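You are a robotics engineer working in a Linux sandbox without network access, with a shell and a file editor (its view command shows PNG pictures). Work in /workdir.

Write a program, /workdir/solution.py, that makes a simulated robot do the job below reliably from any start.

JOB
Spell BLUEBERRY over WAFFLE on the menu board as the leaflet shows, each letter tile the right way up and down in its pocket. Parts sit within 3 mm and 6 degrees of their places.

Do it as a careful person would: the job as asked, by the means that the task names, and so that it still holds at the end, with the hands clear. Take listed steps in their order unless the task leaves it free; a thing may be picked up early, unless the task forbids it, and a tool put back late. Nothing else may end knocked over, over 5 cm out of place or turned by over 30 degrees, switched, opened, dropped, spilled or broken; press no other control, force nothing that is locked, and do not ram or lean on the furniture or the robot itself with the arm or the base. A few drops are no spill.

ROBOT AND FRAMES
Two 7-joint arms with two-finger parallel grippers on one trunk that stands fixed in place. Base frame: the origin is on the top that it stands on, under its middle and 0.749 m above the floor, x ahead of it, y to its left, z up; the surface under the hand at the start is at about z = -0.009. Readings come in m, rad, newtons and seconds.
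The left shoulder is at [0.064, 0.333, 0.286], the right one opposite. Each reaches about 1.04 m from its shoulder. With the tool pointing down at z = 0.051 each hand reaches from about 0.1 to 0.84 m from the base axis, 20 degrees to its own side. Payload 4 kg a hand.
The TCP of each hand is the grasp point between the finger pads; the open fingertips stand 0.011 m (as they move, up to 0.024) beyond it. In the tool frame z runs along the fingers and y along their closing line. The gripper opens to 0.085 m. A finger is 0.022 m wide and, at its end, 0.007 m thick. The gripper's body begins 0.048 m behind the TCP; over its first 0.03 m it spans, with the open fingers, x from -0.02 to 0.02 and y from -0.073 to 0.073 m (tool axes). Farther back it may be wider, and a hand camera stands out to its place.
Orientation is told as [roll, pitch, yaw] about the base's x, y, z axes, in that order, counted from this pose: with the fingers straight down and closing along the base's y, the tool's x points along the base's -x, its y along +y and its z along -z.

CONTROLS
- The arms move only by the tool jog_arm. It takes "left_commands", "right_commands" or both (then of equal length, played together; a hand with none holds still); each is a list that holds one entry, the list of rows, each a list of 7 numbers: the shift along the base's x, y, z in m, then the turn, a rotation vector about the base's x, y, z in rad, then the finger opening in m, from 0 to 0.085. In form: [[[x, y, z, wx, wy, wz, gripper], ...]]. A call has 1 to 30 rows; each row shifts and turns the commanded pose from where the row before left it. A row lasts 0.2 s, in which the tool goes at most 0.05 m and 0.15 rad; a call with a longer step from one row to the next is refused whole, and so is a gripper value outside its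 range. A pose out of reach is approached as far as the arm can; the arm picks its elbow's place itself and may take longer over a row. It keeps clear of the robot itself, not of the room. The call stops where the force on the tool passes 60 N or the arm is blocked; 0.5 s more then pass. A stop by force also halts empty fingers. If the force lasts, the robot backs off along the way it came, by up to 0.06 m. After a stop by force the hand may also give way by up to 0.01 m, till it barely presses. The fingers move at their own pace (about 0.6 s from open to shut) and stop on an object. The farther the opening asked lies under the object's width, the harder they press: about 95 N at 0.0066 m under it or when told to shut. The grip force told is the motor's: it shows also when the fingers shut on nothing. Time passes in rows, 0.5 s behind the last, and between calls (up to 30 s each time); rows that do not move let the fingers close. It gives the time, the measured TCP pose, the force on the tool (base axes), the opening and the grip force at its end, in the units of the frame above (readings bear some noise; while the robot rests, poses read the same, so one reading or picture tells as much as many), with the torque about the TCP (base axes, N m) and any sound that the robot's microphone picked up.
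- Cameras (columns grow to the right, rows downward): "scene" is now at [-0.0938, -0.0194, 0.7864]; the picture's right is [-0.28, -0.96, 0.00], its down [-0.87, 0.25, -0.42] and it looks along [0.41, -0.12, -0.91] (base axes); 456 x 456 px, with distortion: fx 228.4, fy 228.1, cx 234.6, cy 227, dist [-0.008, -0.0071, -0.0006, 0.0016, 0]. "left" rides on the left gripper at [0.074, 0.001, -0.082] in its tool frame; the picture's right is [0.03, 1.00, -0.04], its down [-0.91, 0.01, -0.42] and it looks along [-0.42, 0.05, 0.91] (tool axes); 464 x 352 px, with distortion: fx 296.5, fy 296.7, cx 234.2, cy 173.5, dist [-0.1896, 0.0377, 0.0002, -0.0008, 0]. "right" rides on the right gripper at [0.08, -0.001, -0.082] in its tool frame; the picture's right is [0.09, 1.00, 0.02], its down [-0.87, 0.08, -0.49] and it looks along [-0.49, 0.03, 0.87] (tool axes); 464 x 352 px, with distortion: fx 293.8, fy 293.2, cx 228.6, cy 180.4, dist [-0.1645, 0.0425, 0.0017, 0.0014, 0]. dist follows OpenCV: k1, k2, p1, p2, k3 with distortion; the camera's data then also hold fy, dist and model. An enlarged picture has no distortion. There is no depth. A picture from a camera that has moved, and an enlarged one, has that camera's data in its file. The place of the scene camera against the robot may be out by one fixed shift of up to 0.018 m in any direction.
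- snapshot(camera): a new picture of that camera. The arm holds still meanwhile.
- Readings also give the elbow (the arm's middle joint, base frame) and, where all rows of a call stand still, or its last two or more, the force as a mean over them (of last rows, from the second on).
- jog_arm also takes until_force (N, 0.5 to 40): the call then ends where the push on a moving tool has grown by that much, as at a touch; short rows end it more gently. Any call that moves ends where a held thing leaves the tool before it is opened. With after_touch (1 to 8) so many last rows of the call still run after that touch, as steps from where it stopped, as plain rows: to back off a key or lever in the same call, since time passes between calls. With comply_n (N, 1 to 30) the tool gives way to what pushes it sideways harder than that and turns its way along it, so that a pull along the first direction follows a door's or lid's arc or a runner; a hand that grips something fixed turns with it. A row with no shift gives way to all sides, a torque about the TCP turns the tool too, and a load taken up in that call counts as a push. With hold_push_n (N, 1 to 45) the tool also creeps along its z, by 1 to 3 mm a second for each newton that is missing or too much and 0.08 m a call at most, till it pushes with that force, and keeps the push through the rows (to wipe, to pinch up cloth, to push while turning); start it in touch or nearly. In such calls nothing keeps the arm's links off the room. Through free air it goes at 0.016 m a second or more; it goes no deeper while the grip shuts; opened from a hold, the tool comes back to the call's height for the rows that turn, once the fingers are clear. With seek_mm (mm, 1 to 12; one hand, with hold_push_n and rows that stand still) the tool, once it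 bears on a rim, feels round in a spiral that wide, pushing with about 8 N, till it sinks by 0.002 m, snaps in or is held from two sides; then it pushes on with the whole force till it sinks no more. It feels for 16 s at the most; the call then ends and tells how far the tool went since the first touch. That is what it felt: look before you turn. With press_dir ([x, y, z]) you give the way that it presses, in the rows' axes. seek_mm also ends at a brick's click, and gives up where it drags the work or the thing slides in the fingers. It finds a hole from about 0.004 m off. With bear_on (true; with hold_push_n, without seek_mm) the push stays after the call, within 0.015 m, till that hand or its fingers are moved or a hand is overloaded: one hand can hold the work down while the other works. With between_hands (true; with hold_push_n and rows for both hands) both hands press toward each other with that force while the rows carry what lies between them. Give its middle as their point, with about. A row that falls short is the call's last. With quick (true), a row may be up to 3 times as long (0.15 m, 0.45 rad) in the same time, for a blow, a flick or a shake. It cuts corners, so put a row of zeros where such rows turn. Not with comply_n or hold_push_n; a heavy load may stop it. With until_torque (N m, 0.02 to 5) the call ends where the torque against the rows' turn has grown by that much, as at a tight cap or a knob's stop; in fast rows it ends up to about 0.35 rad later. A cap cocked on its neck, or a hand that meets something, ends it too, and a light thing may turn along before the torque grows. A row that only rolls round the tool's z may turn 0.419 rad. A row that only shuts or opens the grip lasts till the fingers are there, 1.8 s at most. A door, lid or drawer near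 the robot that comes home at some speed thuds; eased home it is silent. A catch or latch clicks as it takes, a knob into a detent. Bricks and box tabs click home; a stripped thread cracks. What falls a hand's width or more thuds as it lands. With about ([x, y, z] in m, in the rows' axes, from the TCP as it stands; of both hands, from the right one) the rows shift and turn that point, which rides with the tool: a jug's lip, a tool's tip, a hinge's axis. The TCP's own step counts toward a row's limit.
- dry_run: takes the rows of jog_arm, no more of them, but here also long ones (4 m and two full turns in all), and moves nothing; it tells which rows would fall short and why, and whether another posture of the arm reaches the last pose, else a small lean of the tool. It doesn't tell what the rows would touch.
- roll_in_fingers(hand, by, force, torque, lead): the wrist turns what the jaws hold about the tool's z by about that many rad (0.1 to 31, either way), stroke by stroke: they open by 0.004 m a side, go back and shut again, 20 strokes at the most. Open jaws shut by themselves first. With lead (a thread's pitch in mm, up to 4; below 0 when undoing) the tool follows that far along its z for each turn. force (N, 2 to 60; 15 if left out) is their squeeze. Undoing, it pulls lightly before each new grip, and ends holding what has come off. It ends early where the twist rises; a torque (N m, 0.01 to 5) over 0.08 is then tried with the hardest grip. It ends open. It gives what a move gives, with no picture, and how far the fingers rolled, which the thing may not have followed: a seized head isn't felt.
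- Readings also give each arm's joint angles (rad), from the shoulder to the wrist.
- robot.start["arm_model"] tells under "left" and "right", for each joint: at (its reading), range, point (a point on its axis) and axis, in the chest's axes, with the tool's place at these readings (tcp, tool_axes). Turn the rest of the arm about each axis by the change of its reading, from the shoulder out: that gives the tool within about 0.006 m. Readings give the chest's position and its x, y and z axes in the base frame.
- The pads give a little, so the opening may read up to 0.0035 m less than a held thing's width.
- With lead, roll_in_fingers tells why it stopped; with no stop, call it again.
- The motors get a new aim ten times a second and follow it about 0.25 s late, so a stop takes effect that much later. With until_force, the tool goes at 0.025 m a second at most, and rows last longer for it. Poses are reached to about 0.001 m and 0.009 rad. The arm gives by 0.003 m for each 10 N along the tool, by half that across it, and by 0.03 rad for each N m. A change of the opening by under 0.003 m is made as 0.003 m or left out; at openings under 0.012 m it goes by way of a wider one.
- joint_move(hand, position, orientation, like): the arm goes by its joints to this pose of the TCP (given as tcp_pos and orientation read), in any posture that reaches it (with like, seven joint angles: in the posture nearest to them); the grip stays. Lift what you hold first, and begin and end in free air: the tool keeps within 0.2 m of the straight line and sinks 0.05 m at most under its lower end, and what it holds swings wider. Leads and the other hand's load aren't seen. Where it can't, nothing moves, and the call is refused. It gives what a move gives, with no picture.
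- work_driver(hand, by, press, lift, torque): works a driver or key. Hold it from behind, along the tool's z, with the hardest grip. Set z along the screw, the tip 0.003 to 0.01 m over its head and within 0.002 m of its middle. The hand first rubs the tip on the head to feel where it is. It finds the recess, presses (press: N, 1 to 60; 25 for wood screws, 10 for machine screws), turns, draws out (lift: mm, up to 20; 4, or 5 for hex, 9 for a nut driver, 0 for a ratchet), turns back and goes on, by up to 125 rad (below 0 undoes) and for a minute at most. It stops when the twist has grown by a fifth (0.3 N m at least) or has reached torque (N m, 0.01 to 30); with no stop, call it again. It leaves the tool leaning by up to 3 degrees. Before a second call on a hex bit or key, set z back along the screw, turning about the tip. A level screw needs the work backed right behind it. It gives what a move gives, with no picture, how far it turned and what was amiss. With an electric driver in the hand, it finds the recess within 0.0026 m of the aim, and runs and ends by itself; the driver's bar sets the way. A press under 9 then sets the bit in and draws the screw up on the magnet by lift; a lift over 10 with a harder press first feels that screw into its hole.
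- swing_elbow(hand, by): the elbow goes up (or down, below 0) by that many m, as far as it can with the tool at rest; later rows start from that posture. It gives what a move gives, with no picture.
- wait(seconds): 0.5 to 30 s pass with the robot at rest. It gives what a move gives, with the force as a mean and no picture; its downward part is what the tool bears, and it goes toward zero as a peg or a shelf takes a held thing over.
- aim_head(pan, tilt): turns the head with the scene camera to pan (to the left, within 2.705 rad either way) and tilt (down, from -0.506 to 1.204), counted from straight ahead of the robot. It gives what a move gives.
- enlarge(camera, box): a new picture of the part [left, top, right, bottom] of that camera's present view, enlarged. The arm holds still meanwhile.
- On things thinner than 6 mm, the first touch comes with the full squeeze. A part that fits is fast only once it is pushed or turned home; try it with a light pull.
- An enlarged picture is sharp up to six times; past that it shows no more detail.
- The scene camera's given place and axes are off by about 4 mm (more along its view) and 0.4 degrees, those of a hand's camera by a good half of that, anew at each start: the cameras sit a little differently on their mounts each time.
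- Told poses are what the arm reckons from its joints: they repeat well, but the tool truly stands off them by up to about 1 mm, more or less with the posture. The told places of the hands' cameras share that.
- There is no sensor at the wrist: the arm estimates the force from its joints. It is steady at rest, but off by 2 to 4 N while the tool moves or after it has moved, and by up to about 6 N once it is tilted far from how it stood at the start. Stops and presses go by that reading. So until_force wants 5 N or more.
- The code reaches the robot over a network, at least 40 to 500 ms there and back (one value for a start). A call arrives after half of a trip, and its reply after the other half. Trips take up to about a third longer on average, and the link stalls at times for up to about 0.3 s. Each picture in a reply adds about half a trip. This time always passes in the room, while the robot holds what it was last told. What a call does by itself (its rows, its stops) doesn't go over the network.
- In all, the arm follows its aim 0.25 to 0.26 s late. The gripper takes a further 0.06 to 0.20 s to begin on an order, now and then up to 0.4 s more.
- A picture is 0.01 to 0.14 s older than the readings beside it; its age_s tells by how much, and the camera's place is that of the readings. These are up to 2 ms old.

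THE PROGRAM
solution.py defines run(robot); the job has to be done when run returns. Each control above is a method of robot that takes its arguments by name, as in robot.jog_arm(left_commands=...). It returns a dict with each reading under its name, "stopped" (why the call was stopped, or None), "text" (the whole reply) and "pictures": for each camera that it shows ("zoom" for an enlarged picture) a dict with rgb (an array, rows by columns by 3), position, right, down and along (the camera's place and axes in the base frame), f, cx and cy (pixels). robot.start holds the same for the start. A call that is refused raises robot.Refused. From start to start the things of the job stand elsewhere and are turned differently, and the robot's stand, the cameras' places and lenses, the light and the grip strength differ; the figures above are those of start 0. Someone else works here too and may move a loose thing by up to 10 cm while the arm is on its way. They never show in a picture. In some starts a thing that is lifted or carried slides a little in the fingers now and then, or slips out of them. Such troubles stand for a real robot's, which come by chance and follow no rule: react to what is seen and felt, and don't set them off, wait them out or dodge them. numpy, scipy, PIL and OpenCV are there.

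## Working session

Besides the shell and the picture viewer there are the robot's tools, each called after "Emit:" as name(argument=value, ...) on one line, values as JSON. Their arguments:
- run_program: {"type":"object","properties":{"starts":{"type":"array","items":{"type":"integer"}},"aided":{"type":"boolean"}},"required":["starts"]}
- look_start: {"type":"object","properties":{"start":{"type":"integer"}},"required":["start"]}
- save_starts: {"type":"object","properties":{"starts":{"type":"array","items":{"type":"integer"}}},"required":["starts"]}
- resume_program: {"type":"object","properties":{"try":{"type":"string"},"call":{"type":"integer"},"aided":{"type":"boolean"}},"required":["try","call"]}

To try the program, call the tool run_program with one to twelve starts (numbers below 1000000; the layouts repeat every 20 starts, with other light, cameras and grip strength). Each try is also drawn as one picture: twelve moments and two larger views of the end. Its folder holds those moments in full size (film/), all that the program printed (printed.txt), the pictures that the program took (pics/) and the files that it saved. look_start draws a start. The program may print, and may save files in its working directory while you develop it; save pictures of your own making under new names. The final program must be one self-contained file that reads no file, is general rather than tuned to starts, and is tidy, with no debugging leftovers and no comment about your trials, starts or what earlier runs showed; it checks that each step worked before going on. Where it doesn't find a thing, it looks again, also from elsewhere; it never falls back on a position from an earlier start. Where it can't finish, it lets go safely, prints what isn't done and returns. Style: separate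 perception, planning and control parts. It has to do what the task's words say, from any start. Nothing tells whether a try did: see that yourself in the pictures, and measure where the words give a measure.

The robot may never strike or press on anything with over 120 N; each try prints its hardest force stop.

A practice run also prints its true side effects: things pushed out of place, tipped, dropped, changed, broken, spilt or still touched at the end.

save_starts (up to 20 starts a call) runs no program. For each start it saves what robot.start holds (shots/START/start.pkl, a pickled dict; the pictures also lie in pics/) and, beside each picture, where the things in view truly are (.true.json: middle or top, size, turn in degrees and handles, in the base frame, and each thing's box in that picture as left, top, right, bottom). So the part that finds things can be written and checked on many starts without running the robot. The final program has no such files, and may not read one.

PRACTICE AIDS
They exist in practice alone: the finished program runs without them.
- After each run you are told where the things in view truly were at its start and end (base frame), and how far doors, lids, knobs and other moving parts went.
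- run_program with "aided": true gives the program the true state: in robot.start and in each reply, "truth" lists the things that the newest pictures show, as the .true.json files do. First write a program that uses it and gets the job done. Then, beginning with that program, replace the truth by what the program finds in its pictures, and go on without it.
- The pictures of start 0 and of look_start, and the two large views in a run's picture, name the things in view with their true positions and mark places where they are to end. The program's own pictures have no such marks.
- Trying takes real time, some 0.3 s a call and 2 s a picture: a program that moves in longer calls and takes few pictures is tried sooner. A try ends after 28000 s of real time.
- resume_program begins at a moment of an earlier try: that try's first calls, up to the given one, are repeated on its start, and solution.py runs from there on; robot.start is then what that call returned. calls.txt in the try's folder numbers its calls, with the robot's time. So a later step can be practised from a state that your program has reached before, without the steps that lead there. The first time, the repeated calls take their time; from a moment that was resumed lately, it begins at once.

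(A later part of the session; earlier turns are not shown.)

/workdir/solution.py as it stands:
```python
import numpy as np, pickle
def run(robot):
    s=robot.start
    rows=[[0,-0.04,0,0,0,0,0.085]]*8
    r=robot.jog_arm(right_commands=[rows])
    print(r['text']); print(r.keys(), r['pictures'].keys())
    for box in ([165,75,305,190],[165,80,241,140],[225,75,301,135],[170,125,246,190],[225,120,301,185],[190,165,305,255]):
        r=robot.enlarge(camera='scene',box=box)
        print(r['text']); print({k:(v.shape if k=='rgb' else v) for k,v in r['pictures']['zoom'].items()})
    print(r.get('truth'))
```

Emit:
run_program(starts=[0], aided=true)

```text
start 0: the program ran to its end; ended at 4 s after 7 calls; force stops 0; side effects: none; picture: runs/003_start0/film.png
truly, at the start (base frame, m): menu board middle [0.319, -0.191, 0.002], turned -94.0 degrees; letter b tile middle [0.167, 0.054, 0.0], turned -84.0 degrees; letter l tile middle [0.334, -0.505, 0.0], turned 57.0 degrees; letter u tile middle [0.531, 0.034, 0.0], turned 4.0 degrees; letter b tile middle [0.434, -0.642, 0.0], turned 27.0 degrees; letter e tile middle [0.29, 0.097, 0.0], turned 74.0 degrees; letter r tile middle [0.358, 0.103, 0.0], turned -98.0 degrees; letter r tile middle [0.26, -0.41, 0.0], turned -119.0 degrees; letter y tile middle [0.399, 0.152, 0.0], turned -110.0 degrees; letter w tile middle [0.476, -0.499, 0.0], turned -44.0 degrees; letter a tile middle [0.396, -0.431, 0.0], turned 16.0 degrees; letter f tile middle [0.329, 0.329, 0.0], turned 85.0 degrees; letter f tile middle [0.217, 0.147, 0.0], turned -164.0 degrees; letter l tile middle [0.317, -0.571, 0.0], turned 7.0 degrees; letter e tile middle [0.428, 0.043, 0.0], turned -158.0 degrees; letter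 t tile middle [0.443, 0.241, 0.0], turned -65.0 degrees
truly, at the end (base frame, m): menu board middle [0.319, -0.191, 0.002], turned -94.0 degrees; letter b tile middle [0.167, 0.054, 0.0], turned -84.0 degrees; letter l tile middle [0.334, -0.505, 0.0], turned 57.0 degrees; letter u tile middle [0.531, 0.034, 0.0], turned 4.0 degrees; letter e tile middle [0.178, -0.596, 0.0], turned 4.0 degrees; letter b tile middle [0.434, -0.642, 0.0], turned 27.0 degrees; letter e tile middle [0.29, 0.097, 0.0], turned 74.0 degrees; letter r tile middle [0.358, 0.103, 0.0], turned -98.0 degrees; letter r tile middle [0.26, -0.41, 0.0], turned -119.0 degrees; letter y tile middle [0.399, 0.152, 0.0], turned -110.0 degrees; letter w tile middle [0.476, -0.499, 0.0], turned -44.0 degrees; letter a tile middle [0.396, -0.431, 0.0], turned 16.0 degrees; letter f tile middle [0.329, 0.329, 0.0], turned 85.0 degrees; letter f tile middle [0.217, 0.147, 0.0], turned -164.0 degrees; letter l tile middle [0.317, -0.571, 0.0], turned 7.0 degrees; letter e tile middle [0.428, 0.043, 0.0], turned -158.0 degrees
([-0.2811, -0.9597,  0.    ]), 'down': array([-0.8693,  0.2546, -0.4237]), 'along': array([ 0.4066, -0.1191, -0.9058]), 'f': 905.7, 'cx': 177.0, 'cy': 295.5, 'age_s': 0.026, 'rgb': (456, 456, 3)}
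[{'name': 'menu board', 'centre': [0.319, -0.191, 0.002], 'size': [0.359, 0.198, 0.021], 'yaw': -94.0, 'tilt': 0, 'foot_top_z': [-0.009, 0.012]}, {'name': 'letter b tile', 'centre': [0.167, 0.054, 0.0], 'size': [0.03, 0.038, 0.017], 'yaw': -84.0, 'tilt': 0, 'foot_top_z': [-0.009, 0.008]}, {'name': 'letter l tile', 'centre': [0.334, -0.505, 0.0], 'size': [0.03, 0.038, 0.017], 'yaw': 57.0, 'tilt': 0, 'foot_top_z': [-0.009, 0.008]}, {'name': 'letter u tile', 'centre': [0.531, 0.034, 0.0], 'size': [0.03, 0.038, 0.017], 'yaw': 4.0, 'tilt': 0, 'foot_top_z': [-0.009, 0.008]}, {'name': 'letter b tile', 'centre': [0.434, -0.642, 0.0], 'size': [0.03, 0.038, 0.017], 'yaw': 27.0, 'tilt': 0, 'foot_top_z': [-0.009, 0.008]}, {'name': 'letter e tile', 'centre': [0.29, 0.097, 0.0], 'size': [0.03, 0.038, 0.017], 'yaw': 74.0, 'tilt': 0, 'foot_top_z': [-0.009, 0.008]}, {'name': 'letter r tile', 'centre': [0.358, 0.103, 0.0], 'size': [0.03, 0.038, 0.017], 'yaw': -98.0, 'tilt': 0, 'foot_top_z': [-0.009, 0.008]}, {'name': 'letter r tile', 'centre': [0.26, -0.41, 0.0], 'size': [0.03, 0.038, 0.017], 'yaw': -119.0, 'tilt': 0, 'foot_top_z': [-0.009, 0.008]}, {'name': 'letter y tile', 'centre': [0.399, 0.152, 0.0], 'size': [0.03, 0.038, 0.017], 'yaw': -110.0, 'tilt': 0, 'foot_top_z': [-0.009, 0.008]}, {'name': 'letter w tile', 'centre': [0.476, -0.499, 0.0], 'size': [0.03, 0.038, 0.017], 'yaw': -44.0, 'tilt': 0, 'foot_top_z': [-0.009, 0.008]}, {'name': 'letter a tile', 'centre': [0.396, -0.431, 0.0], 'size': [0.03, 0.038, 0.017], 'yaw': 16.0, 'tilt': 0, 'foot_top_z': [-0.009, 0.008]}, {'name': 'letter f tile', 'centre': [0.329, 0.329, 0.0], 'size': [0.03, 0.038, 0.017], 'yaw': 85.0, 'tilt': 0, 'foot_top_z': [-0.009, 0.008]}, {'name': 'letter f tile', 'centre': [0.217, 0.147, 0.0], 'size': [0.03, 0.038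, 0.017], 'yaw': -164.0, 'tilt': 0, 'foot_top_z': [-0.009, 0.008]}, {'name': 'letter l tile', 'centre': [0.317, -0.571, 0.0], 'size': [0.03, 0.038, 0.017], 'yaw': 7.0, 'tilt': 0, 'foot_top_z': [-0.009, 0.008]}, {'name': 'letter e tile', 'centre': [0.428, 0.043, 0.0], 'size': [0.03, 0.038, 0.017], 'yaw': -158.0, 'tilt': 0, 'foot_top_z': [-0.009, 0.008]}, {'name': 'letter t tile', 'centre': [0.443, 0.241, 0.0], 'size': [0.03, 0.038, 0.017], 'yaw': -65.0, 'tilt': 0, 'foot_top_z': [-0.009, 0.008]}]
```

```bash
cd /workdir && ls -R runs/003_start0; head -c 3500 runs/003_start0/printed.txt; cat runs/003_start0/calls.txt; grep -h -o '{"name": "\(leaflet\|orange\)[^}]*}' shots/*/pics/*.true.json; python3 -c "
from PIL import Image
import glob
fs=sorted(glob.glob('runs/003_start0/pics/*zoom*.png'))
print(fs)
W=Image.new('RGB',(456*3,456*2))
for j,f in enumerate(fs): W.paste(Image.open(f),(456*(j%3),456*(j//3)))
W=W.resize((456*3*3//2,456*3),Image.LANCZOS)
W.save('my/a.png')
"
```

```text
runs/003_start0:
calls.txt
film
film.png
pics
printed.txt
solution.py

runs/003_start0/film:
00_0s.png
01_0s.png
02_0s.png
03_0s.png
04_0s.png
05_0s.png
06_4s.png
07_4s.png
08_4s.png
09_4s.png
10_4s.png
11_4s.png

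runs/003_start0/pics:
000_left.json
000_left.png
000_right.json
000_right.png
000_scene.json
000_scene.png
002_zoom.json
002_zoom.png
003_zoom.json
003_zoom.png
004_zoom.json
004_zoom.png
005_zoom.json
005_zoom.png
006_zoom.json
006_zoom.png
007_zoom.json
007_zoom.png
time: 3.0
left_tcp_pos: [0.4496, 0.3051, 0.2564]
left_orientation: [0.002, 0.0, -0.003]
left_ft_force: [0.1, 0.1, 0.6]
left_ft_torque: [-0.03, -0.01, 0.04]
left_grip_width: 0.0853
left_finger_force: 0.0
left_joint angles: [0.922, 0.41, 1.204, 1.77, -0.403, 1.243, -2.747]
left_elbow: [0.172, 0.1981, 0.669]
right_tcp_pos: [0.4471, -0.4276, 0.2874]
right_orientation: [0.0, 0.0, 0.0]
right_ft_force: [-0.7, 0.5, 0.4]
right_ft_torque: [-0.17, 0.15, -0.29]
right_grip_width: 0.0853
right_finger_force: 0.0
right_joint angles: [-0.939, 0.389, -0.972, 1.621, 0.33, 1.306, 3.058]
right_elbow: [0.1449, -0.4601, 0.677]
right joints allow a turn about the tool's z of: [6.283, -0.698]
chest position: [0.0001, 0.0, 0.2856]
chest axes: [[1.0, 0.0, 0.0], [0.0, 1.0, 0.0], [0.0, 0.0, 1.0]]
head pan, tilt: [-0.284, 1.133]
dict_keys(['stopped', 'text', 'time', 'left_tcp_pos', 'left_orientation', 'left_ft_force', 'left_ft_torque', 'left_grip_width', 'left_finger_force', 'left_joint angles', 'left_elbow', 'right_tcp_pos', 'right_orientation', 'right_ft_force', 'right_ft_torque', 'right_grip_width', 'right_finger_force', 'right_joint angles', 'right_elbow', "right joints allow a turn about the tool's z of", 'chest position', 'chest axes', 'head pan, tilt', 'truth', 'pictures']) dict_keys([])
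3.24 times; it has an f, cx and cy of its own
{'position': array([-0.0938, -0.0193,  0.7864]), 'right': array([-0.2811, -0.9597,  0.    ]), 'down': array([-0.8693,  0.2546, -0.4237]), 'along': array([ 0.4066, -0.1191, -0.9058]), 'f': 740.0, 'cx': 227.5, 'cy': 536.0, 'age_s': 0.047, 'rgb': (456, 456, 3)}
5.95 times; it has an f, cx and cy of its own
{'position': array([-0.0938, -0.0193,  0.7864]), 'right': array([-0.2811, -0.9597,  0.    ]), 'down': array([-0.8693,  0.2546, -0.4237]), 'along': array([ 0.4066, -0.1191, -0.9058]), 'f': 1359.1, 'cx': 417.8, 'cy': 927.7, 'age_s': 0.047, 'rgb': (456, 456, 3)}
5.98 times; it has an f, cx and cy of its own
{'position': array([-0.0938, -0.0193,  0.7864]), 'right': array([-0.2811, -0.9597,  0.    ]), 'down': array([-0.8693,  0.2546, -0.4237]), 'along': array([ 0.4066, -0.1191, -0.9058]), 'f': 1365.4, 'cx': 58.3, 'cy': 960.2, 'age_s': 0.037, 'rgb': (456, 456, 3)}
5.98 times; it has an f, cx and cy of its own
{'position': array([-0.0938, -0.0193,  0.7864]), 'right': array([-0.2811, -0.9597,  0.    ]), 'down': array([-0.8693,  0.2546, -0.4237]), 'along': array([ 0.4066, -0.1191, -0.9058]), 'f': 1365.4, 'cx': 388.0, 'cy': 644.6, 'age_s': 0.026, 'rgb': (456, 456, 3)}
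5.99 times; it has an f, cx and cy of its own
{'position': array([-0.0938, -0.0193,  0.7864]), 'right': array([-0.2811, -0.9597,  0.    ]), 'down': array([-0.8693,  0.2546, -0.4237]), 'along': array([ 0.4066, -0.1191, -0.9058]), 'f': 1368.6, 'cx': 57.9, 'cy': 675.2, 'age_s': 0.026, 'rgb': (456, 456, 3)}
3.97 times; it has an f, cx and cy of its own
{'position': array([-0.0938, -0.0193,  0.7864]), 'right': array([-0.2811, -0.9597,  0.    ]), 'down': array([-0.8693,  0.2546, -0.4237]), 'along': array([ 0.4066, -0.1191, -0.9058]), 'f': 905.7, 'cx': 177.0, 'cy': 295.5, 'age_s': 0.026, 'rgb': (456, 456, 3)}
[{'name': 'menu board', 'centre': [0.319, -0.191, 0.002], 'size': [0.359, 0.198, 0.021], 'yaw': -94.0, 'tilt': 0, 'foot_top_z': [-0.009, 0.012]}, {'name': 'letter b tile', 'centre': [0.167, 0.054, 0.0], 'size': [0.03, 0.038, 0.017], 'yaw': -84.0, 'tilt': 0, 'foot_top_z': [-0.009, 0.008]}, {'name': 'letter l tile', 'centre': [0.334, -0.505, 0.0], 'size': [0.03, 0.038, 0.017], 'yaw1 3.0 s jog_arm
2 3.1 s enlarge
3 3.2 s enlarge
4 3.3 s enlarge
5 3.4 s enlarge
6 3.5 s enlarge
7 3.6 s enlarge
{"name": "orange flavor ring", "centre": [0.331, -0.568, 0.006], "size": [0.035, 0.033, 0.013], "yaw": -74.0, "tilt": 0, "foot_top_z": [-0.001, 0.012]}
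{"name": "orange flavor ring", "centre": [0.331, -0.568, 0.006], "size": [0.035, 0.033, 0.013], "yaw": -74.0, "tilt": 0, "foot_top_z": [-0.001, 0.012], "box": [130, 38, 164, 72]}
{"name": "orange flavor ring", "centre": [0.331, -0.568, 0.006], "size": [0.035, 0.033, 0.013], "yaw": -74.0, "tilt": 0, "foot_top_z": [-0.001, 0.012], "box": [327, 213, 336, 222]}
{"name": "leaflet", "centre": [0.543, 0.272, 0.129], "size": [0.427, 0.196, 0.269], "yaw": -89.0, "tilt": 0, "foot_top_z": [-0.005, 0.264], "box": [-17, 118, 204, 382]}
{"name": "leaflet", "centre": [0.543, 0.272, 0.129], "size": [0.427, 0.196, 0.269], "yaw": -89.0, "tilt": 0, "foot_top_z": [-0.005, 0.264], "box": [195, 165, 479, 380]}
{"name": "leaflet", "centre": [0.543, 0.272, 0.129], "size": [0.427, 0.196, 0.269], "yaw": -89.0, "tilt": 0, "foot_top_z": [-0.005, 0.264], "box": [189, 73, 313, 196]}
{"name": "leaflet", "centre": [0.567, -0.081, 0.135], "size": [0.432, 0.198, 0.273], "yaw": -94.0, "tilt": 0, "foot_top_z": [-0.001, 0.271], "box": [-21, 24, 280, 366]}
{"name": "leaflet", "centre": [0.567, -0.081, 0.135], "size": [0.432, 0.198, 0.273], "yaw": -94.0, "tilt": 0, "foot_top_z": [-0.001, 0.271], "box": [273, 71, 475, 346]}
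{"name": "leaflet", "centre": [0.567, -0.081, 0.135], "size": [0.432, 0.198, 0.273], "yaw": -94.0, "tilt": 0, "foot_top_z": [-0.001, 0.271], "box": [194, 115, 295, 183]}
{"name": "orange flavor ring", "centre": [0.303, -0.623, 0.001], "size": [0.031, 0.03, 0.012], "yaw": -116.0, "tilt": 0, "foot_top_z": [-0.005, 0.007]}
{"name": "orange flavor ring", "centre": [0.303, -0.623, 0.001], "size": [0.031, 0.03, 0.012], "yaw": -116.0, "tilt": 0, "foot_top_z": [-0.005, 0.007], "box": [124, -27, 159, -3]}
{"name": "orange flavor ring", "centre": [0.303, -0.623, 0.001], "size": [0.031, 0.03, 0.012], "yaw": -116.0, "tilt": 0, "foot_top_z": [-0.005, 0.007], "box": [317, 212, 323, 218]}
{"name": "leaflet", "centre": [0.527, -0.11, 0.119], "size": [0.405, 0.186, 0.256], "yaw": -89.0, "tilt": 0, "foot_top_z": [-0.009, 0.247], "box": [-32, 87, 223, 386]}
{"name": "leaflet", "centre": [0.527, -0.11, 0.119], "size": [0.405, 0.186, 0.256], "yaw": -89.0, "tilt": 0, "foot_top_z": [-0.009, 0.247], "box": [282, 74, 472, 382]}
{"name": "leaflet", "centre": [0.527, -0.11, 0.119], "size": [0.405, 0.186, 0.256], "yaw": -89.0, "tilt": 0, "foot_top_z": [-0.009, 0.247], "box": [124, 74, 252, 186]}
{"name": "leaflet", "centre": [0.503, -0.168, 0.129], "size": [0.408, 0.187, 0.258], "yaw": -91.0, "tilt": 0, "foot_top_z": [0.0, 0.258], "box": [-12, -21, 213, 245]}
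{"name": "orange flavor ring", "centre": [0.358, -0.615, 0.005], "size": [0.03, 0.029, 0.012], "yaw": -65.0, "tilt": 0, "foot_top_z": [0.0, 0.011]}
{"name": "leaflet", "centre": [0.503, -0.168, 0.129], "size": [0.408, 0.187, 0.258], "yaw": -91.0, "tilt": 0, "foot_top_z": [0.0, 0.258], "box": [289, 35, 483, 317]}
{"name": "orange flavor ring", "centre": [0.358, -0.615, 0.005], "size": [0.03, 0.029, 0.012], "yaw": -65.0, "tilt": 0, "foot_top_z": [0.0, 0.011], "box": [79, -12, 109, 7]}
{"name": "leaflet", "centre": [0.503, -0.168, 0.129], "size": [0.408, 0.187, 0.258], "yaw": -91.0, "tilt": 0, "foot_top_z": [0.0, 0.258], "box": [158, 104, 276, 203]}
{"name": "orange flavor ring", "centre": [0.358, -0.615, 0.005], "size": [0.03, 0.029, 0.012], "yaw": -65.0, "tilt": 0, "foot_top_z": [0.0, 0.011]}
{"name": "leaflet", "centre": [0.589, 0.143, 0.122], "size": [0.399, 0.183, 0.252], "yaw": -99.0, "tilt": 0, "foot_top_z": [-0.004, 0.248], "box": [-11, 70, 206, 377]}
{"name": "leaflet", "centre": [0.589, 0.143, 0.122], "size": [0.399, 0.183, 0.252], "yaw": -99.0, "tilt": 0, "foot_top_z": [-0.004, 0.248], "box": [224, 135, 471, 367]}
{"name": "leaflet", "centre": [0.589, 0.143, 0.122], "size": [0.399, 0.183, 0.252], "yaw": -99.0, "tilt": 0, "foot_top_z": [-0.004, 0.248], "box": [182, 82, 288, 187]}
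['runs/003_start0/pics/002_zoom.png', 'runs/003_start0/pics/003_zoom.png', 'runs/003_start0/pics/004_zoom.png', 'runs/003_start0/pics/005_zoom.png', 'runs/003_start0/pics/006_zoom.png', 'runs/003_start0/pics/007_zoom.png']
```

View /workdir/my/a.png

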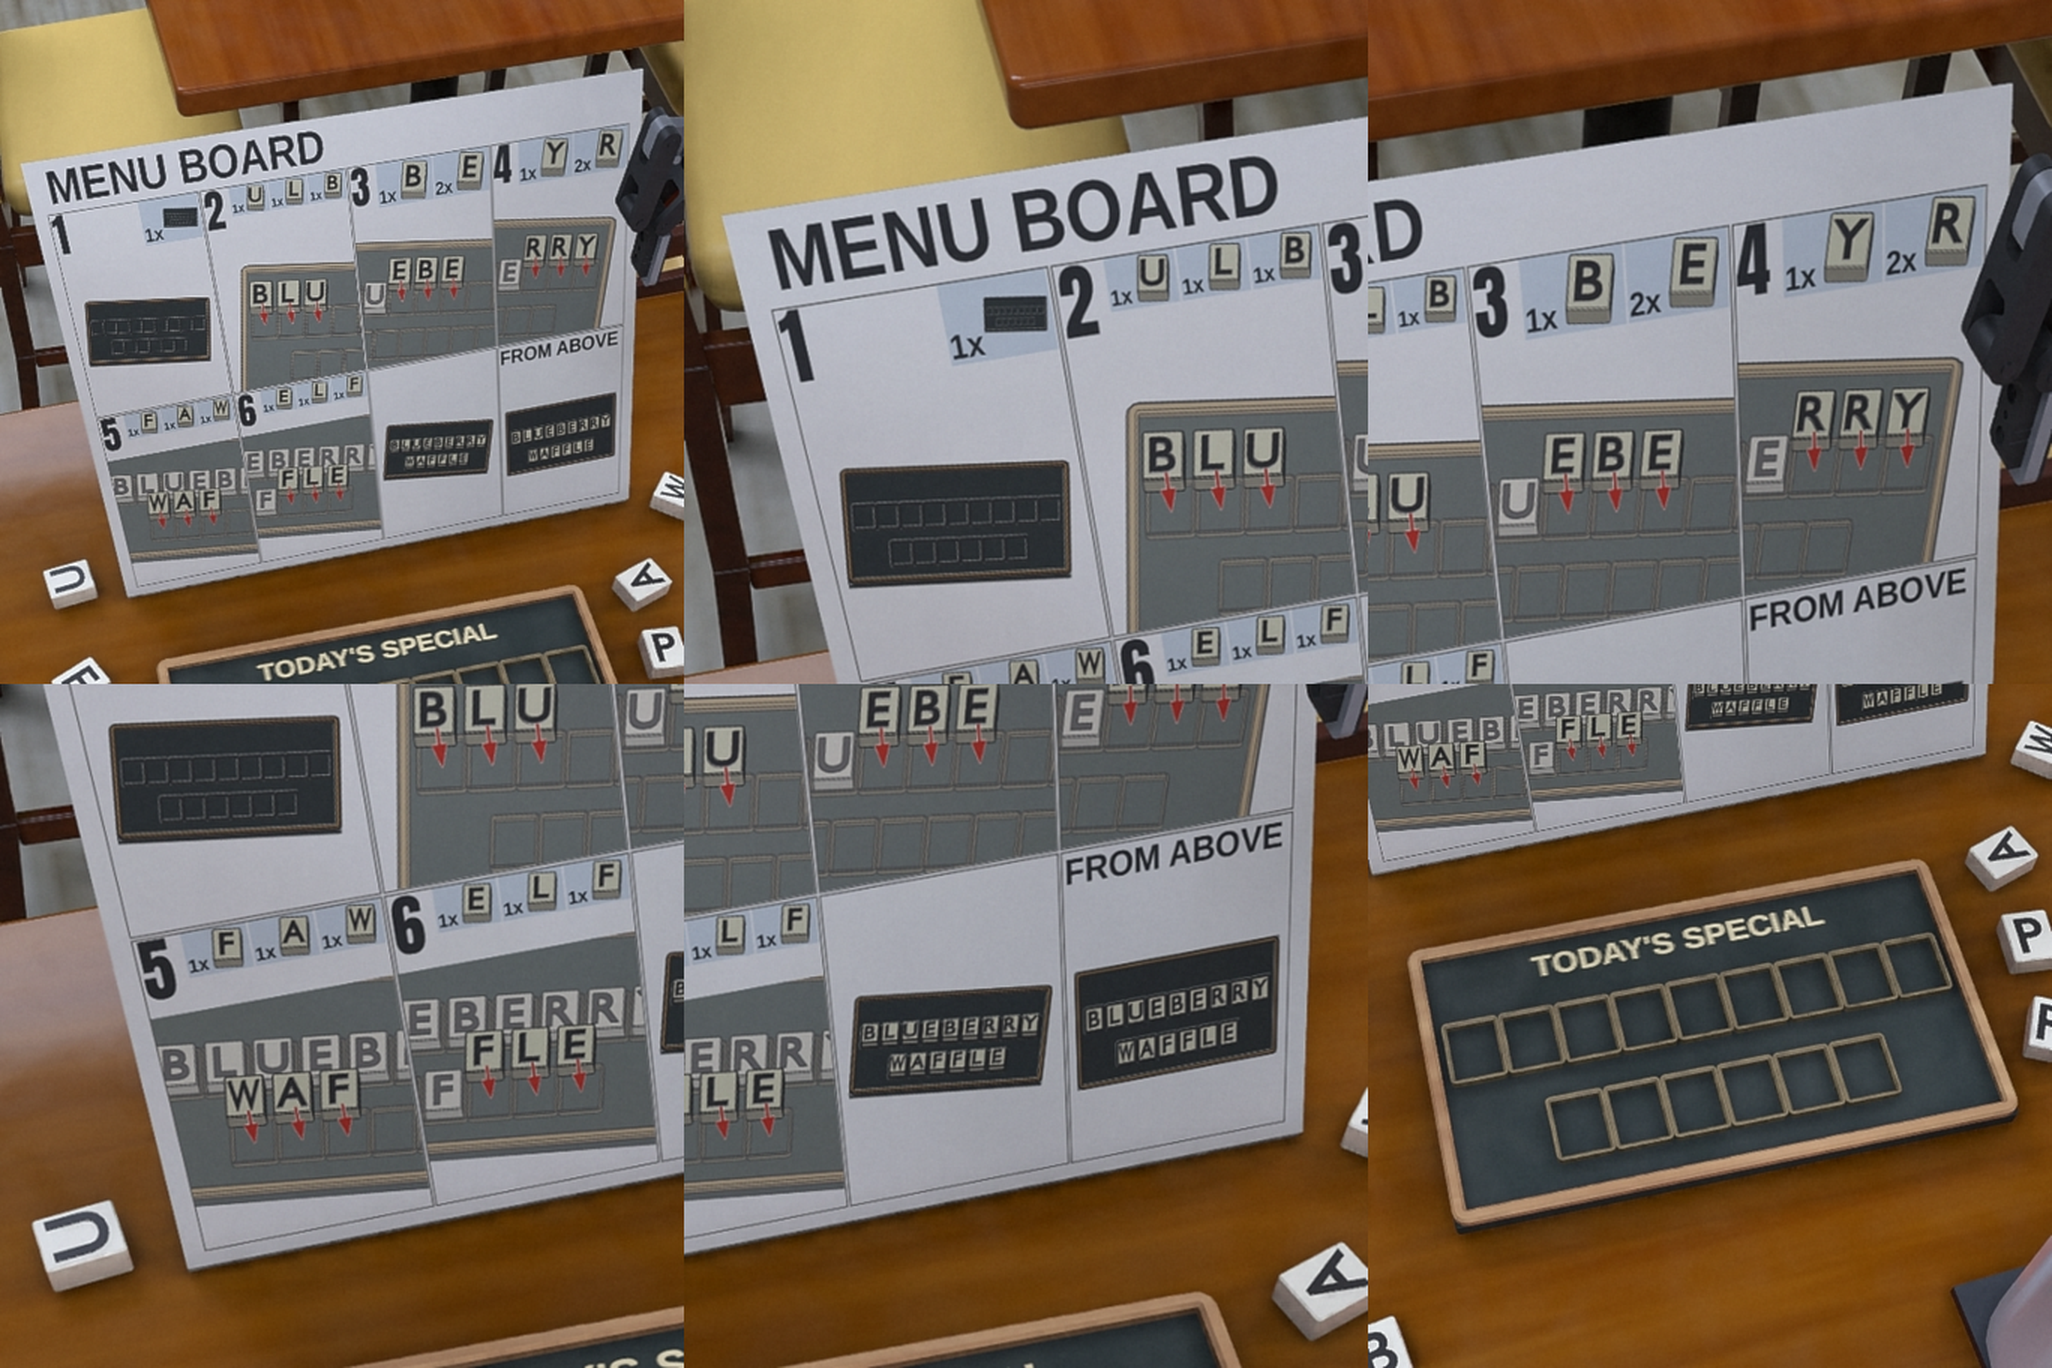

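View /workdir/runs/003_start0/film.png

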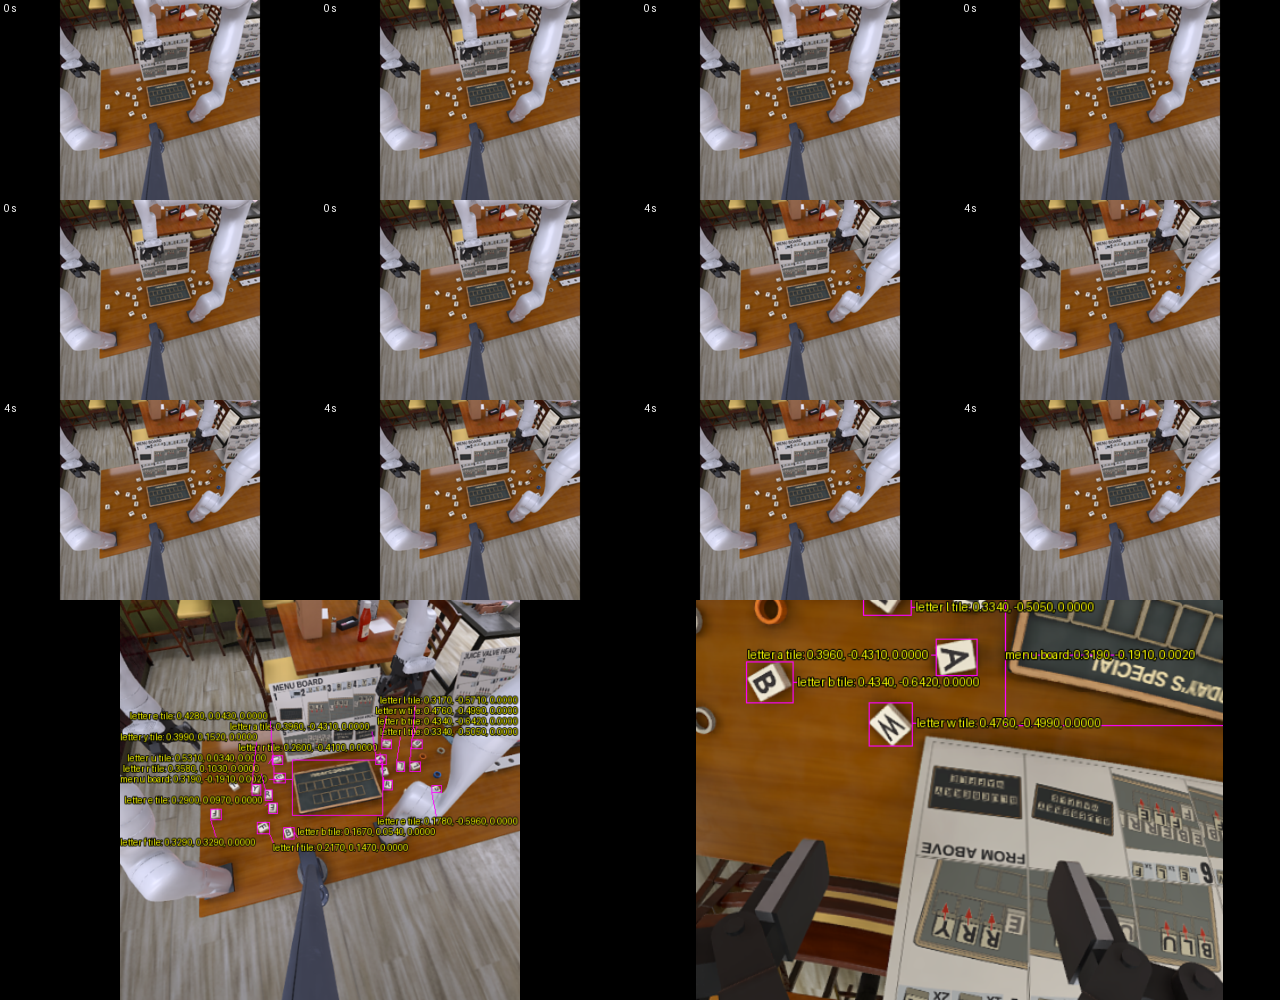

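Emit:
save_starts(starts=[20,21,22,24,34,35,42,44,62,64])

```text
shots/20: start.pkl, pics/000_scene.true.json, pics/000_right.true.json, pics/000_left.true.json
shots/21: start.pkl, pics/000_scene.true.json, pics/000_right.true.json, pics/000_left.true.json
shots/22: start.pkl, pics/000_scene.true.json, pics/000_right.true.json, pics/000_left.true.json
shots/24: start.pkl, pics/000_scene.true.json, pics/000_right.true.json, pics/000_left.true.json
shots/34: start.pkl, pics/000_scene.true.json, pics/000_right.true.json, pics/000_left.true.json
shots/35: start.pkl, pics/000_scene.true.json, pics/000_right.true.json, pics/000_left.true.json
shots/42: start.pkl, pics/000_scene.true.json, pics/000_right.true.json, pics/000_left.true.json
shots/44: start.pkl, pics/000_scene.true.json, pics/000_right.true.json, pics/000_left.true.json
shots/62: start.pkl, pics/000_scene.true.json, pics/000_right.true.json, pics/000_left.true.json
shots/64: start.pkl, pics/000_scene.true.json, pics/000_right.true.json, pics/000_left.true.json
```

```bash
cd /workdir && mkdir -p dev && cat > dev/base.py <<'EOF'
import numpy as np, pickle, time
from scipy.spatial.transform import Rotation as Rot
R0=np.diag([-1.,1.,-1.])
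def Rof(o): return Rot.from_euler('xyz',o).as_matrix()@R0
class B:
    def __init__(s,robot):
        s.robot=robot; s.r=robot.start; s.log=open('log.txt','w'); s.g={'left':.085,'right':.085}; s.pics=[]
    def p(s,*a): print(*a,file=s.log,flush=True)
    def pose(s,h): return np.array(s.r[h+'_tcp_pos']),Rof(s.r[h+'_orientation'])
    def rows(s,h,p,o,g=None,step=.04):
        p0,Ra=s.pose(h); d=np.array(p)-p0; w=Rot.from_matrix(Rof(o)@Ra.T).as_rotvec()
        n=max(1,int(np.ceil(max(np.linalg.norm(d)/step,np.linalg.norm(w)/.14))))
        if g is not None: s.g[h]=g
        return [list(map(float,np.r_[d/n,w/n,s.g[h]]))]*n
    def go(s,h,p,o,g=None,step=.04,**k):
        t=time.time()
        s.r=s.robot.jog_arm(**{h+'_commands':[s.rows(h,p,o,g,step)]},**k)
        s.p('go',h,p,np.round(o,3),'->',s.r[h+'_tcp_pos'],s.r[h+'_orientation'],s.r[h+'_joint angles'],s.r[h+'_ft_force'],s.r[h+'_grip_width'],s.r[h+'_finger_force'],s.r['stopped'],s.r['time'],'%.1f'%(time.time()-t),s.extra())
    def extra(s): return [l for l in s.r['text'].split('\n') if not l.startswith(('time:','left_','right_','chest','head','truth'))]
    def snap(s,c,box=None):
        r=s.robot.snapshot(camera=c) if box is None else s.robot.enlarge(camera=c,box=box)
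        pic=r['pictures'][c if box is None else 'zoom']
        s.pics.append((c,pic,{k:v for k,v in s.r.items() if k not in('pictures',)},r.get('truth')))
        pickle.dump(s.pics,open('pics.pkl','wb'))
        return pic
EOF
cat dev/base.py - > solution.py <<'EOF'
def run(robot):
    b=B(robot); H=np.pi/2
    b.go('left',[.35,.4,.3],[0,0,0])
    b.go('right',[.33,-.15,.3],[0,0,0])
    b.go('right',[.33,-.034,.25],[0,0,-H])
    b.snap('right')
    b.go('right',[.33,-.034,.1],[0,0,-H])
    b.snap('right')
    b.snap('right',[130,0,330,150])
    b.go('right',[.36,-.034,.08],[0,0,0])
    b.snap('right')
    b.snap('right',[130,0,330,150])
    b.go('right',[.27,-.034,.05],[0,-.5,0])
    b.snap('right')
    b.snap('right',[130,30,330,180])
    b.go('right',[.3,-.1,.2],[0,0,-H])
    b.go('left',[.3,.3,.1],[0,0,H])
    b.go('right',[.3,-.1,.2],[0,0,-2.9])
    b.go('right',[.22,-.05,.25],[0,-.7,-3.1])
    b.snap('right')
    b.go('right',[.3,-.1,.2],[0,0,-2.9])
    b.go('right',[.3,-.1,.2],[0,0,H])
    b.go('right',[.3,0.05,.17],[0,-1.0,H])
    b.snap('right')
    b.go('left',[.3,.3,.1],[0,0,0.1],g=.05)
    b.snap('right')
    b.go('left',[.3,.3,.1],[0,0,H],g=.05)
    b.snap('right')
    r=robot.dry_run(left_commands=[[[-.05,0,0,0,0,0,.05]]*5]); b.p(r)
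    r=robot.dry_run(left_commands=[[[.05,0,0,0,0,0,.05]]*2]); b.p(r)
    r=robot.dry_run(left_commands=[[[0,0,0,0,0,-3,.05]]]); b.p(r)
EOF
```

```text
(no output)
```

Emit:
run_program(starts=[3])

```text
start 3: the program ran to its end; ended at 38 s after 29 calls; force stops 0; side effects: none; picture: runs/005_start3/film.png
truly, at the start (base frame, m): menu board middle [0.329, -0.034, 0.002], turned -86.0 degrees; letter b tile middle [0.424, -0.387, 0.0], turned -131.0 degrees; letter l tile middle [0.33, -0.394, 0.0], turned 99.0 degrees; letter u tile middle [0.182, -0.351, 0.0], turned 79.0 degrees; letter e tile middle [0.157, -0.22, 0.0], turned -71.0 degrees; letter b tile middle [0.154, 0.113, 0.0], turned 176.0 degrees; letter e tile middle [0.245, 0.42, 0.0], turned 32.0 degrees; letter r tile middle [0.273, -0.472, 0.0], turned 79.0 degrees; letter r tile middle [0.548, 0.275, 0.0], turned 114.0 degrees; letter y tile middle [0.367, 0.216, 0.0], turned 98.0 degrees; letter w tile middle [0.252, 0.327, 0.0], turned -155.0 degrees; letter a tile middle [0.177, 0.301, 0.0], turned -14.0 degrees; letter f tile middle [0.57, 0.127, 0.0], turned 45.0 degrees; letter f tile middle [0.505, -0.4, 0.0], turned -7.0 degrees; letter l tile middle [0.33, 0.369, 0.0], turned -170.0 degrees; letter e tile middle [0.4, -0.268, 0.0], turned -175.0 degrees
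truly, at the end (base frame, m): menu board middle [0.329, -0.034, 0.002], turned -86.0 degrees; letter b tile middle [0.424, -0.387, 0.0], turned -131.0 degrees; letter l tile middle [0.33, -0.394, 0.0], turned 99.0 degrees; letter u tile middle [0.182, -0.351, 0.0], turned 79.0 degrees; letter e tile middle [0.157, -0.22, 0.0], turned -71.0 degrees; letter b tile middle [0.154, 0.113, 0.0], turned 176.0 degrees; letter e tile middle [0.245, 0.42, 0.0], turned 32.0 degrees; letter r tile middle [0.273, -0.472, 0.0], turned 79.0 degrees; letter r tile middle [0.548, 0.275, 0.0], turned 114.0 degrees; letter y tile middle [0.367, 0.216, 0.0], turned 98.0 degrees; letter w tile middle [0.252, 0.327, 0.0], turned -155.0 degrees; letter a tile middle [0.177, 0.301, 0.0], turned -14.0 degrees; letter f tile middle [0.57, 0.127, 0.0], turned 45.0 degrees; letter l tile middle [0.33, 0.369, 0.0], turned -170.0 degrees; letter e tile middle [0.4, -0.268, 0.0], turned -175.0 degrees; letter t tile middle [0.411, 0.318, 0.0], turned -102.0 degrees
```

```bash
cd /workdir; cut -c1-900 runs/005_start3/log.txt; cat > dev/sheet.py <<'EOF'
import sys,glob,numpy as np
from PIL import Image, ImageDraw
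def sheet(ims,out,cols=4,scale=1.0,labels=None):
    ims=[Image.fromarray(i) if isinstance(i,np.ndarray) else i for i in ims]
    w=max(i.width for i in ims); h=max(i.height for i in ims)
    rows=(len(ims)+cols-1)//cols
    W=Image.new('RGB',(w*min(cols,len(ims)),h*rows))
    for j,i in enumerate(ims): W.paste(i,(w*(j%cols),h*(j//cols)))
    if scale!=1: W=W.resize((int(W.width*scale),int(W.height*scale)),Image.LANCZOS)
    if labels:
        d=ImageDraw.Draw(W)
        for j,l in enumerate(labels): d.text((w*(j%cols)*scale+3,h*(j//cols)*scale+2),str(l),fill=(0,255,0))
    W.save(out)
if __name__=='__main__':
    fs=sys.argv[3:]
    sheet([Image.open(f).convert('RGB') for f in fs],'/workdir/my/a.png',int(sys.argv[1]),float(sys.argv[2]),[f.split('/')[-1] for f in fs])
EOF
python3 dev/sheet.py 4 1.05 $(ls runs/005_start3/pics/*.png | grep -v 000_)
```

```text
go left [0.35, 0.4, 0.3] [0 0 0] -> [0.3503, 0.4005, 0.3004] [-0.003, -0.002, 0.002] [-1.571, 0.26, -1.576, 1.859, 0.269, 1.292, 3.061] [0.1, -0.7, 1.0] 0.0851 0.1 None 3.0 1.7 ["left joints allow a turn about the tool's z of: [1.047, -6.283]"]
go right [0.33, -0.15, 0.3] [0 0 0] -> [0.3293, -0.1507, 0.3002] [0.0, -0.002, 0.004] [-0.052, 0.096, -0.693, 1.808, 0.066, 1.258, 2.487] [1.0, 0.4, -1.0] 0.0851 0.1 None 4.3 0.7 ["right joints allow a turn about the tool's z of: [5.585, -0.524]"]
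go right [0.33, -0.034, 0.25] [ 0.     0.    -1.571] -> [0.3318, -0.0338, 0.2502] [-0.002, -0.002, -1.58] [0.457, 0.325, -0.489, 1.703, 0.162, 1.159, 0.572] [1.0, 0.2, -0.8] 0.0851 0.0 None 7.3 1.6 ["right joints allow a turn about the tool's z of: [3.84, -3.491]"]
go right [0.33, -0.034, 0.1] [ 0.     0.    -1.571] -> [0.3292, -0.0338, 0.0991] [0.002, 0.002, -1.569] [0.543, 0.545, -0.401, 1.951, 0.318, 0.703, 0.436] [0.3, -1.3, -0.6] 0.0851 0.1 None 8.7 0.8 ["right joints allow a turn about the tool's z of: [4.887, -3.491]"]
go right [0.36, -0.034, 0.08] [0 0 0] -> [0.3608, -0.0339, 0.0807] [-0.003, 0.005, 0.003] [0.253, 0.744, -0.799, 1.88, 0.709, 0.836, 1.719] [0.1, -1.4, -1.4] 0.0851 0.1 None 11.9 1.6 ["right joints allow a turn about the tool's z of: [6.283, -1.745]"]
go right [0.27, -0.034, 0.05] [ 0.  -0.5  0. ] -> [0.2703, -0.034, 0.0493] [0.002, -0.499, -0.004] [1.438, 0.613, 0.103, 2.337, 1.395, 0.435, 0.431] [0.3, 0.4, 0.2] 0.0851 0.1 None 14.0 1.1 ["right joints allow a turn about the tool's z of: [5.585, -2.618]"]
go right [0.3, -0.1, 0.2] [ 0.     0.    -1.571] -> [0.3001, -0.1004, 0.2007] [0.003, 0.002, -1.569] [0.672, 0.194, -0.105, 2.021, 0.028, 0.923, 0.782] [0.4, 0.0, -1.3] 0.0851 0.0 None 17.1 1.6 ["right joints allow a turn about the tool's z of: [4.014, -2.443]"]
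go left [0.3, 0.3, 0.1] [0.    0.    1.571] -> [0.2994, 0.3, 0.0998] [0.004, -0.002, 1.569] [-0.3, 0.302, -0.508, 2.424, 0.323, 0.475, 1.093] [-0.8, 0.1, 0.2] 0.0851 0.1 None 20.1 1.5 ["left joints allow a turn about the tool's z of: [3.491, -5.934]"]
go right [0.3, -0.1, 0.2] [ 0.   0.  -2.9] -> [0.3001, -0.1001, 0.1997] [0.0, -0.002, -2.907] [0.82, 0.194, 0.073, 2.025, -0.017, 0.925, -0.504] [-0.5, -0.6, 0.0] 0.0851 0.2 None 22.6 1.7 ["right joints allow a turn about the tool's z of: [4.014, -5.061]"]
go right [0.22, -0.05, 0.25] [ 0.  -0.7 -3.1] -> [0.2208, -0.0499, 0.251] [-0.005, -0.698, -3.094] [0.728, 0.483, 0.082, 1.66, -0.412, 1.606, -0.483] [1.8, -0.8, 0.3] 0.0851 0.0 None 24.4 1.0 ["right joints allow a turn about the tool's z of: [3.142, -5.236]"]
go right [0.3, -0.1, 0.2] [ 0.   0.  -2.9] -> [0.2992, -0.1009, 0.1989] [-0.002, -0.005, -2.903] [0.848, 0.194, 0.108, 2.028, -0.031, 0.925, -0.483] [0.0, 0.4, -0.3] 0.0851 0.1 None 26.2 0.9 ["right joints allow a turn about the tool's z of: [4.014, -5.061]"]
go right [0.3, -0.1, 0.2] [0.    0.    1.571] -> [0.3004, -0.0995, 0.2003] [0.0, 0.001, 1.573] [1.059, 0.195, 0.351, 2.028, -0.082, 0.93, -2.236] [-0.3, -0.4, -0.2] 0.0851 0.0 None 29.4 2.1 ["right joints allow a turn about the tool's z of: [0.873, -6.283]"]
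go right [0.3, 0.05, 0.17] [ 0.    -1.     1.571] -> [0.2997, 0.0498, 0.1702] [-0.007, -0.998, 1.582] [0.565, 0.536, 0.141, 2.438, -1.899, 1.0, -0.216] [-0.1, -1.7, -1.0] 0.0851 0.1 None 32.2 1.5 ["right joints allow a turn about the tool's z of: [4.014, -3.316]"]
go left [0.3, 0.3, 0.1] [0.  0.  0.1] -> [0.3002, 0.3004, 0.1] [0.002, 0.003, 0.099] [-0.618, 0.417, -0.934, 2.414, 0.648, 0.571, 2.201] [-0.8, 0.8, 0.2] 0.0504 0.1 None 35.0 1.7 ["left joints allow a turn about the tool's z of: [1.92, -6.283]"]
go left [0.3, 0.3, 0.1] [0.    0.    1.571] -> [0.3001, 0.3002, 0.1001] [0.0, -0.002, 1.574] [-0.305, 0.3, -0.513, 2.426, 0.328, 0.473, 1.086] [0.1, -0.4, 1.1] 0.0504 0.0 None 37.9 1.6 ["left joints allow a turn about the tool's z of: [3.491, -6.109]"]
{'stopped': None, 'text': 'left hand would fall short: row 1, 2, 3, 4, 5 (row 1: joint 4 at its end (1 is at the shoulder); short by 0.011 m and 0.0 rad; no clear posture reaches the last pose from here)', 'left hand would fall short': 'row 1, 2, 3, 4, 5 (row 1: joint 4 at its end (1 is at the shoulder); short by 0.011 m and 0.0 rad; no clear posture reaches the last pose from here)', 'pictures': {}}
{'stopped': None, 'text': 'every row is in reach', 'every row is in reach': '', 'pictures': {}}
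{'stopped': None, 'text': 'every row is in reach', 'every row is in reach': '', 'pictures': {}}
```

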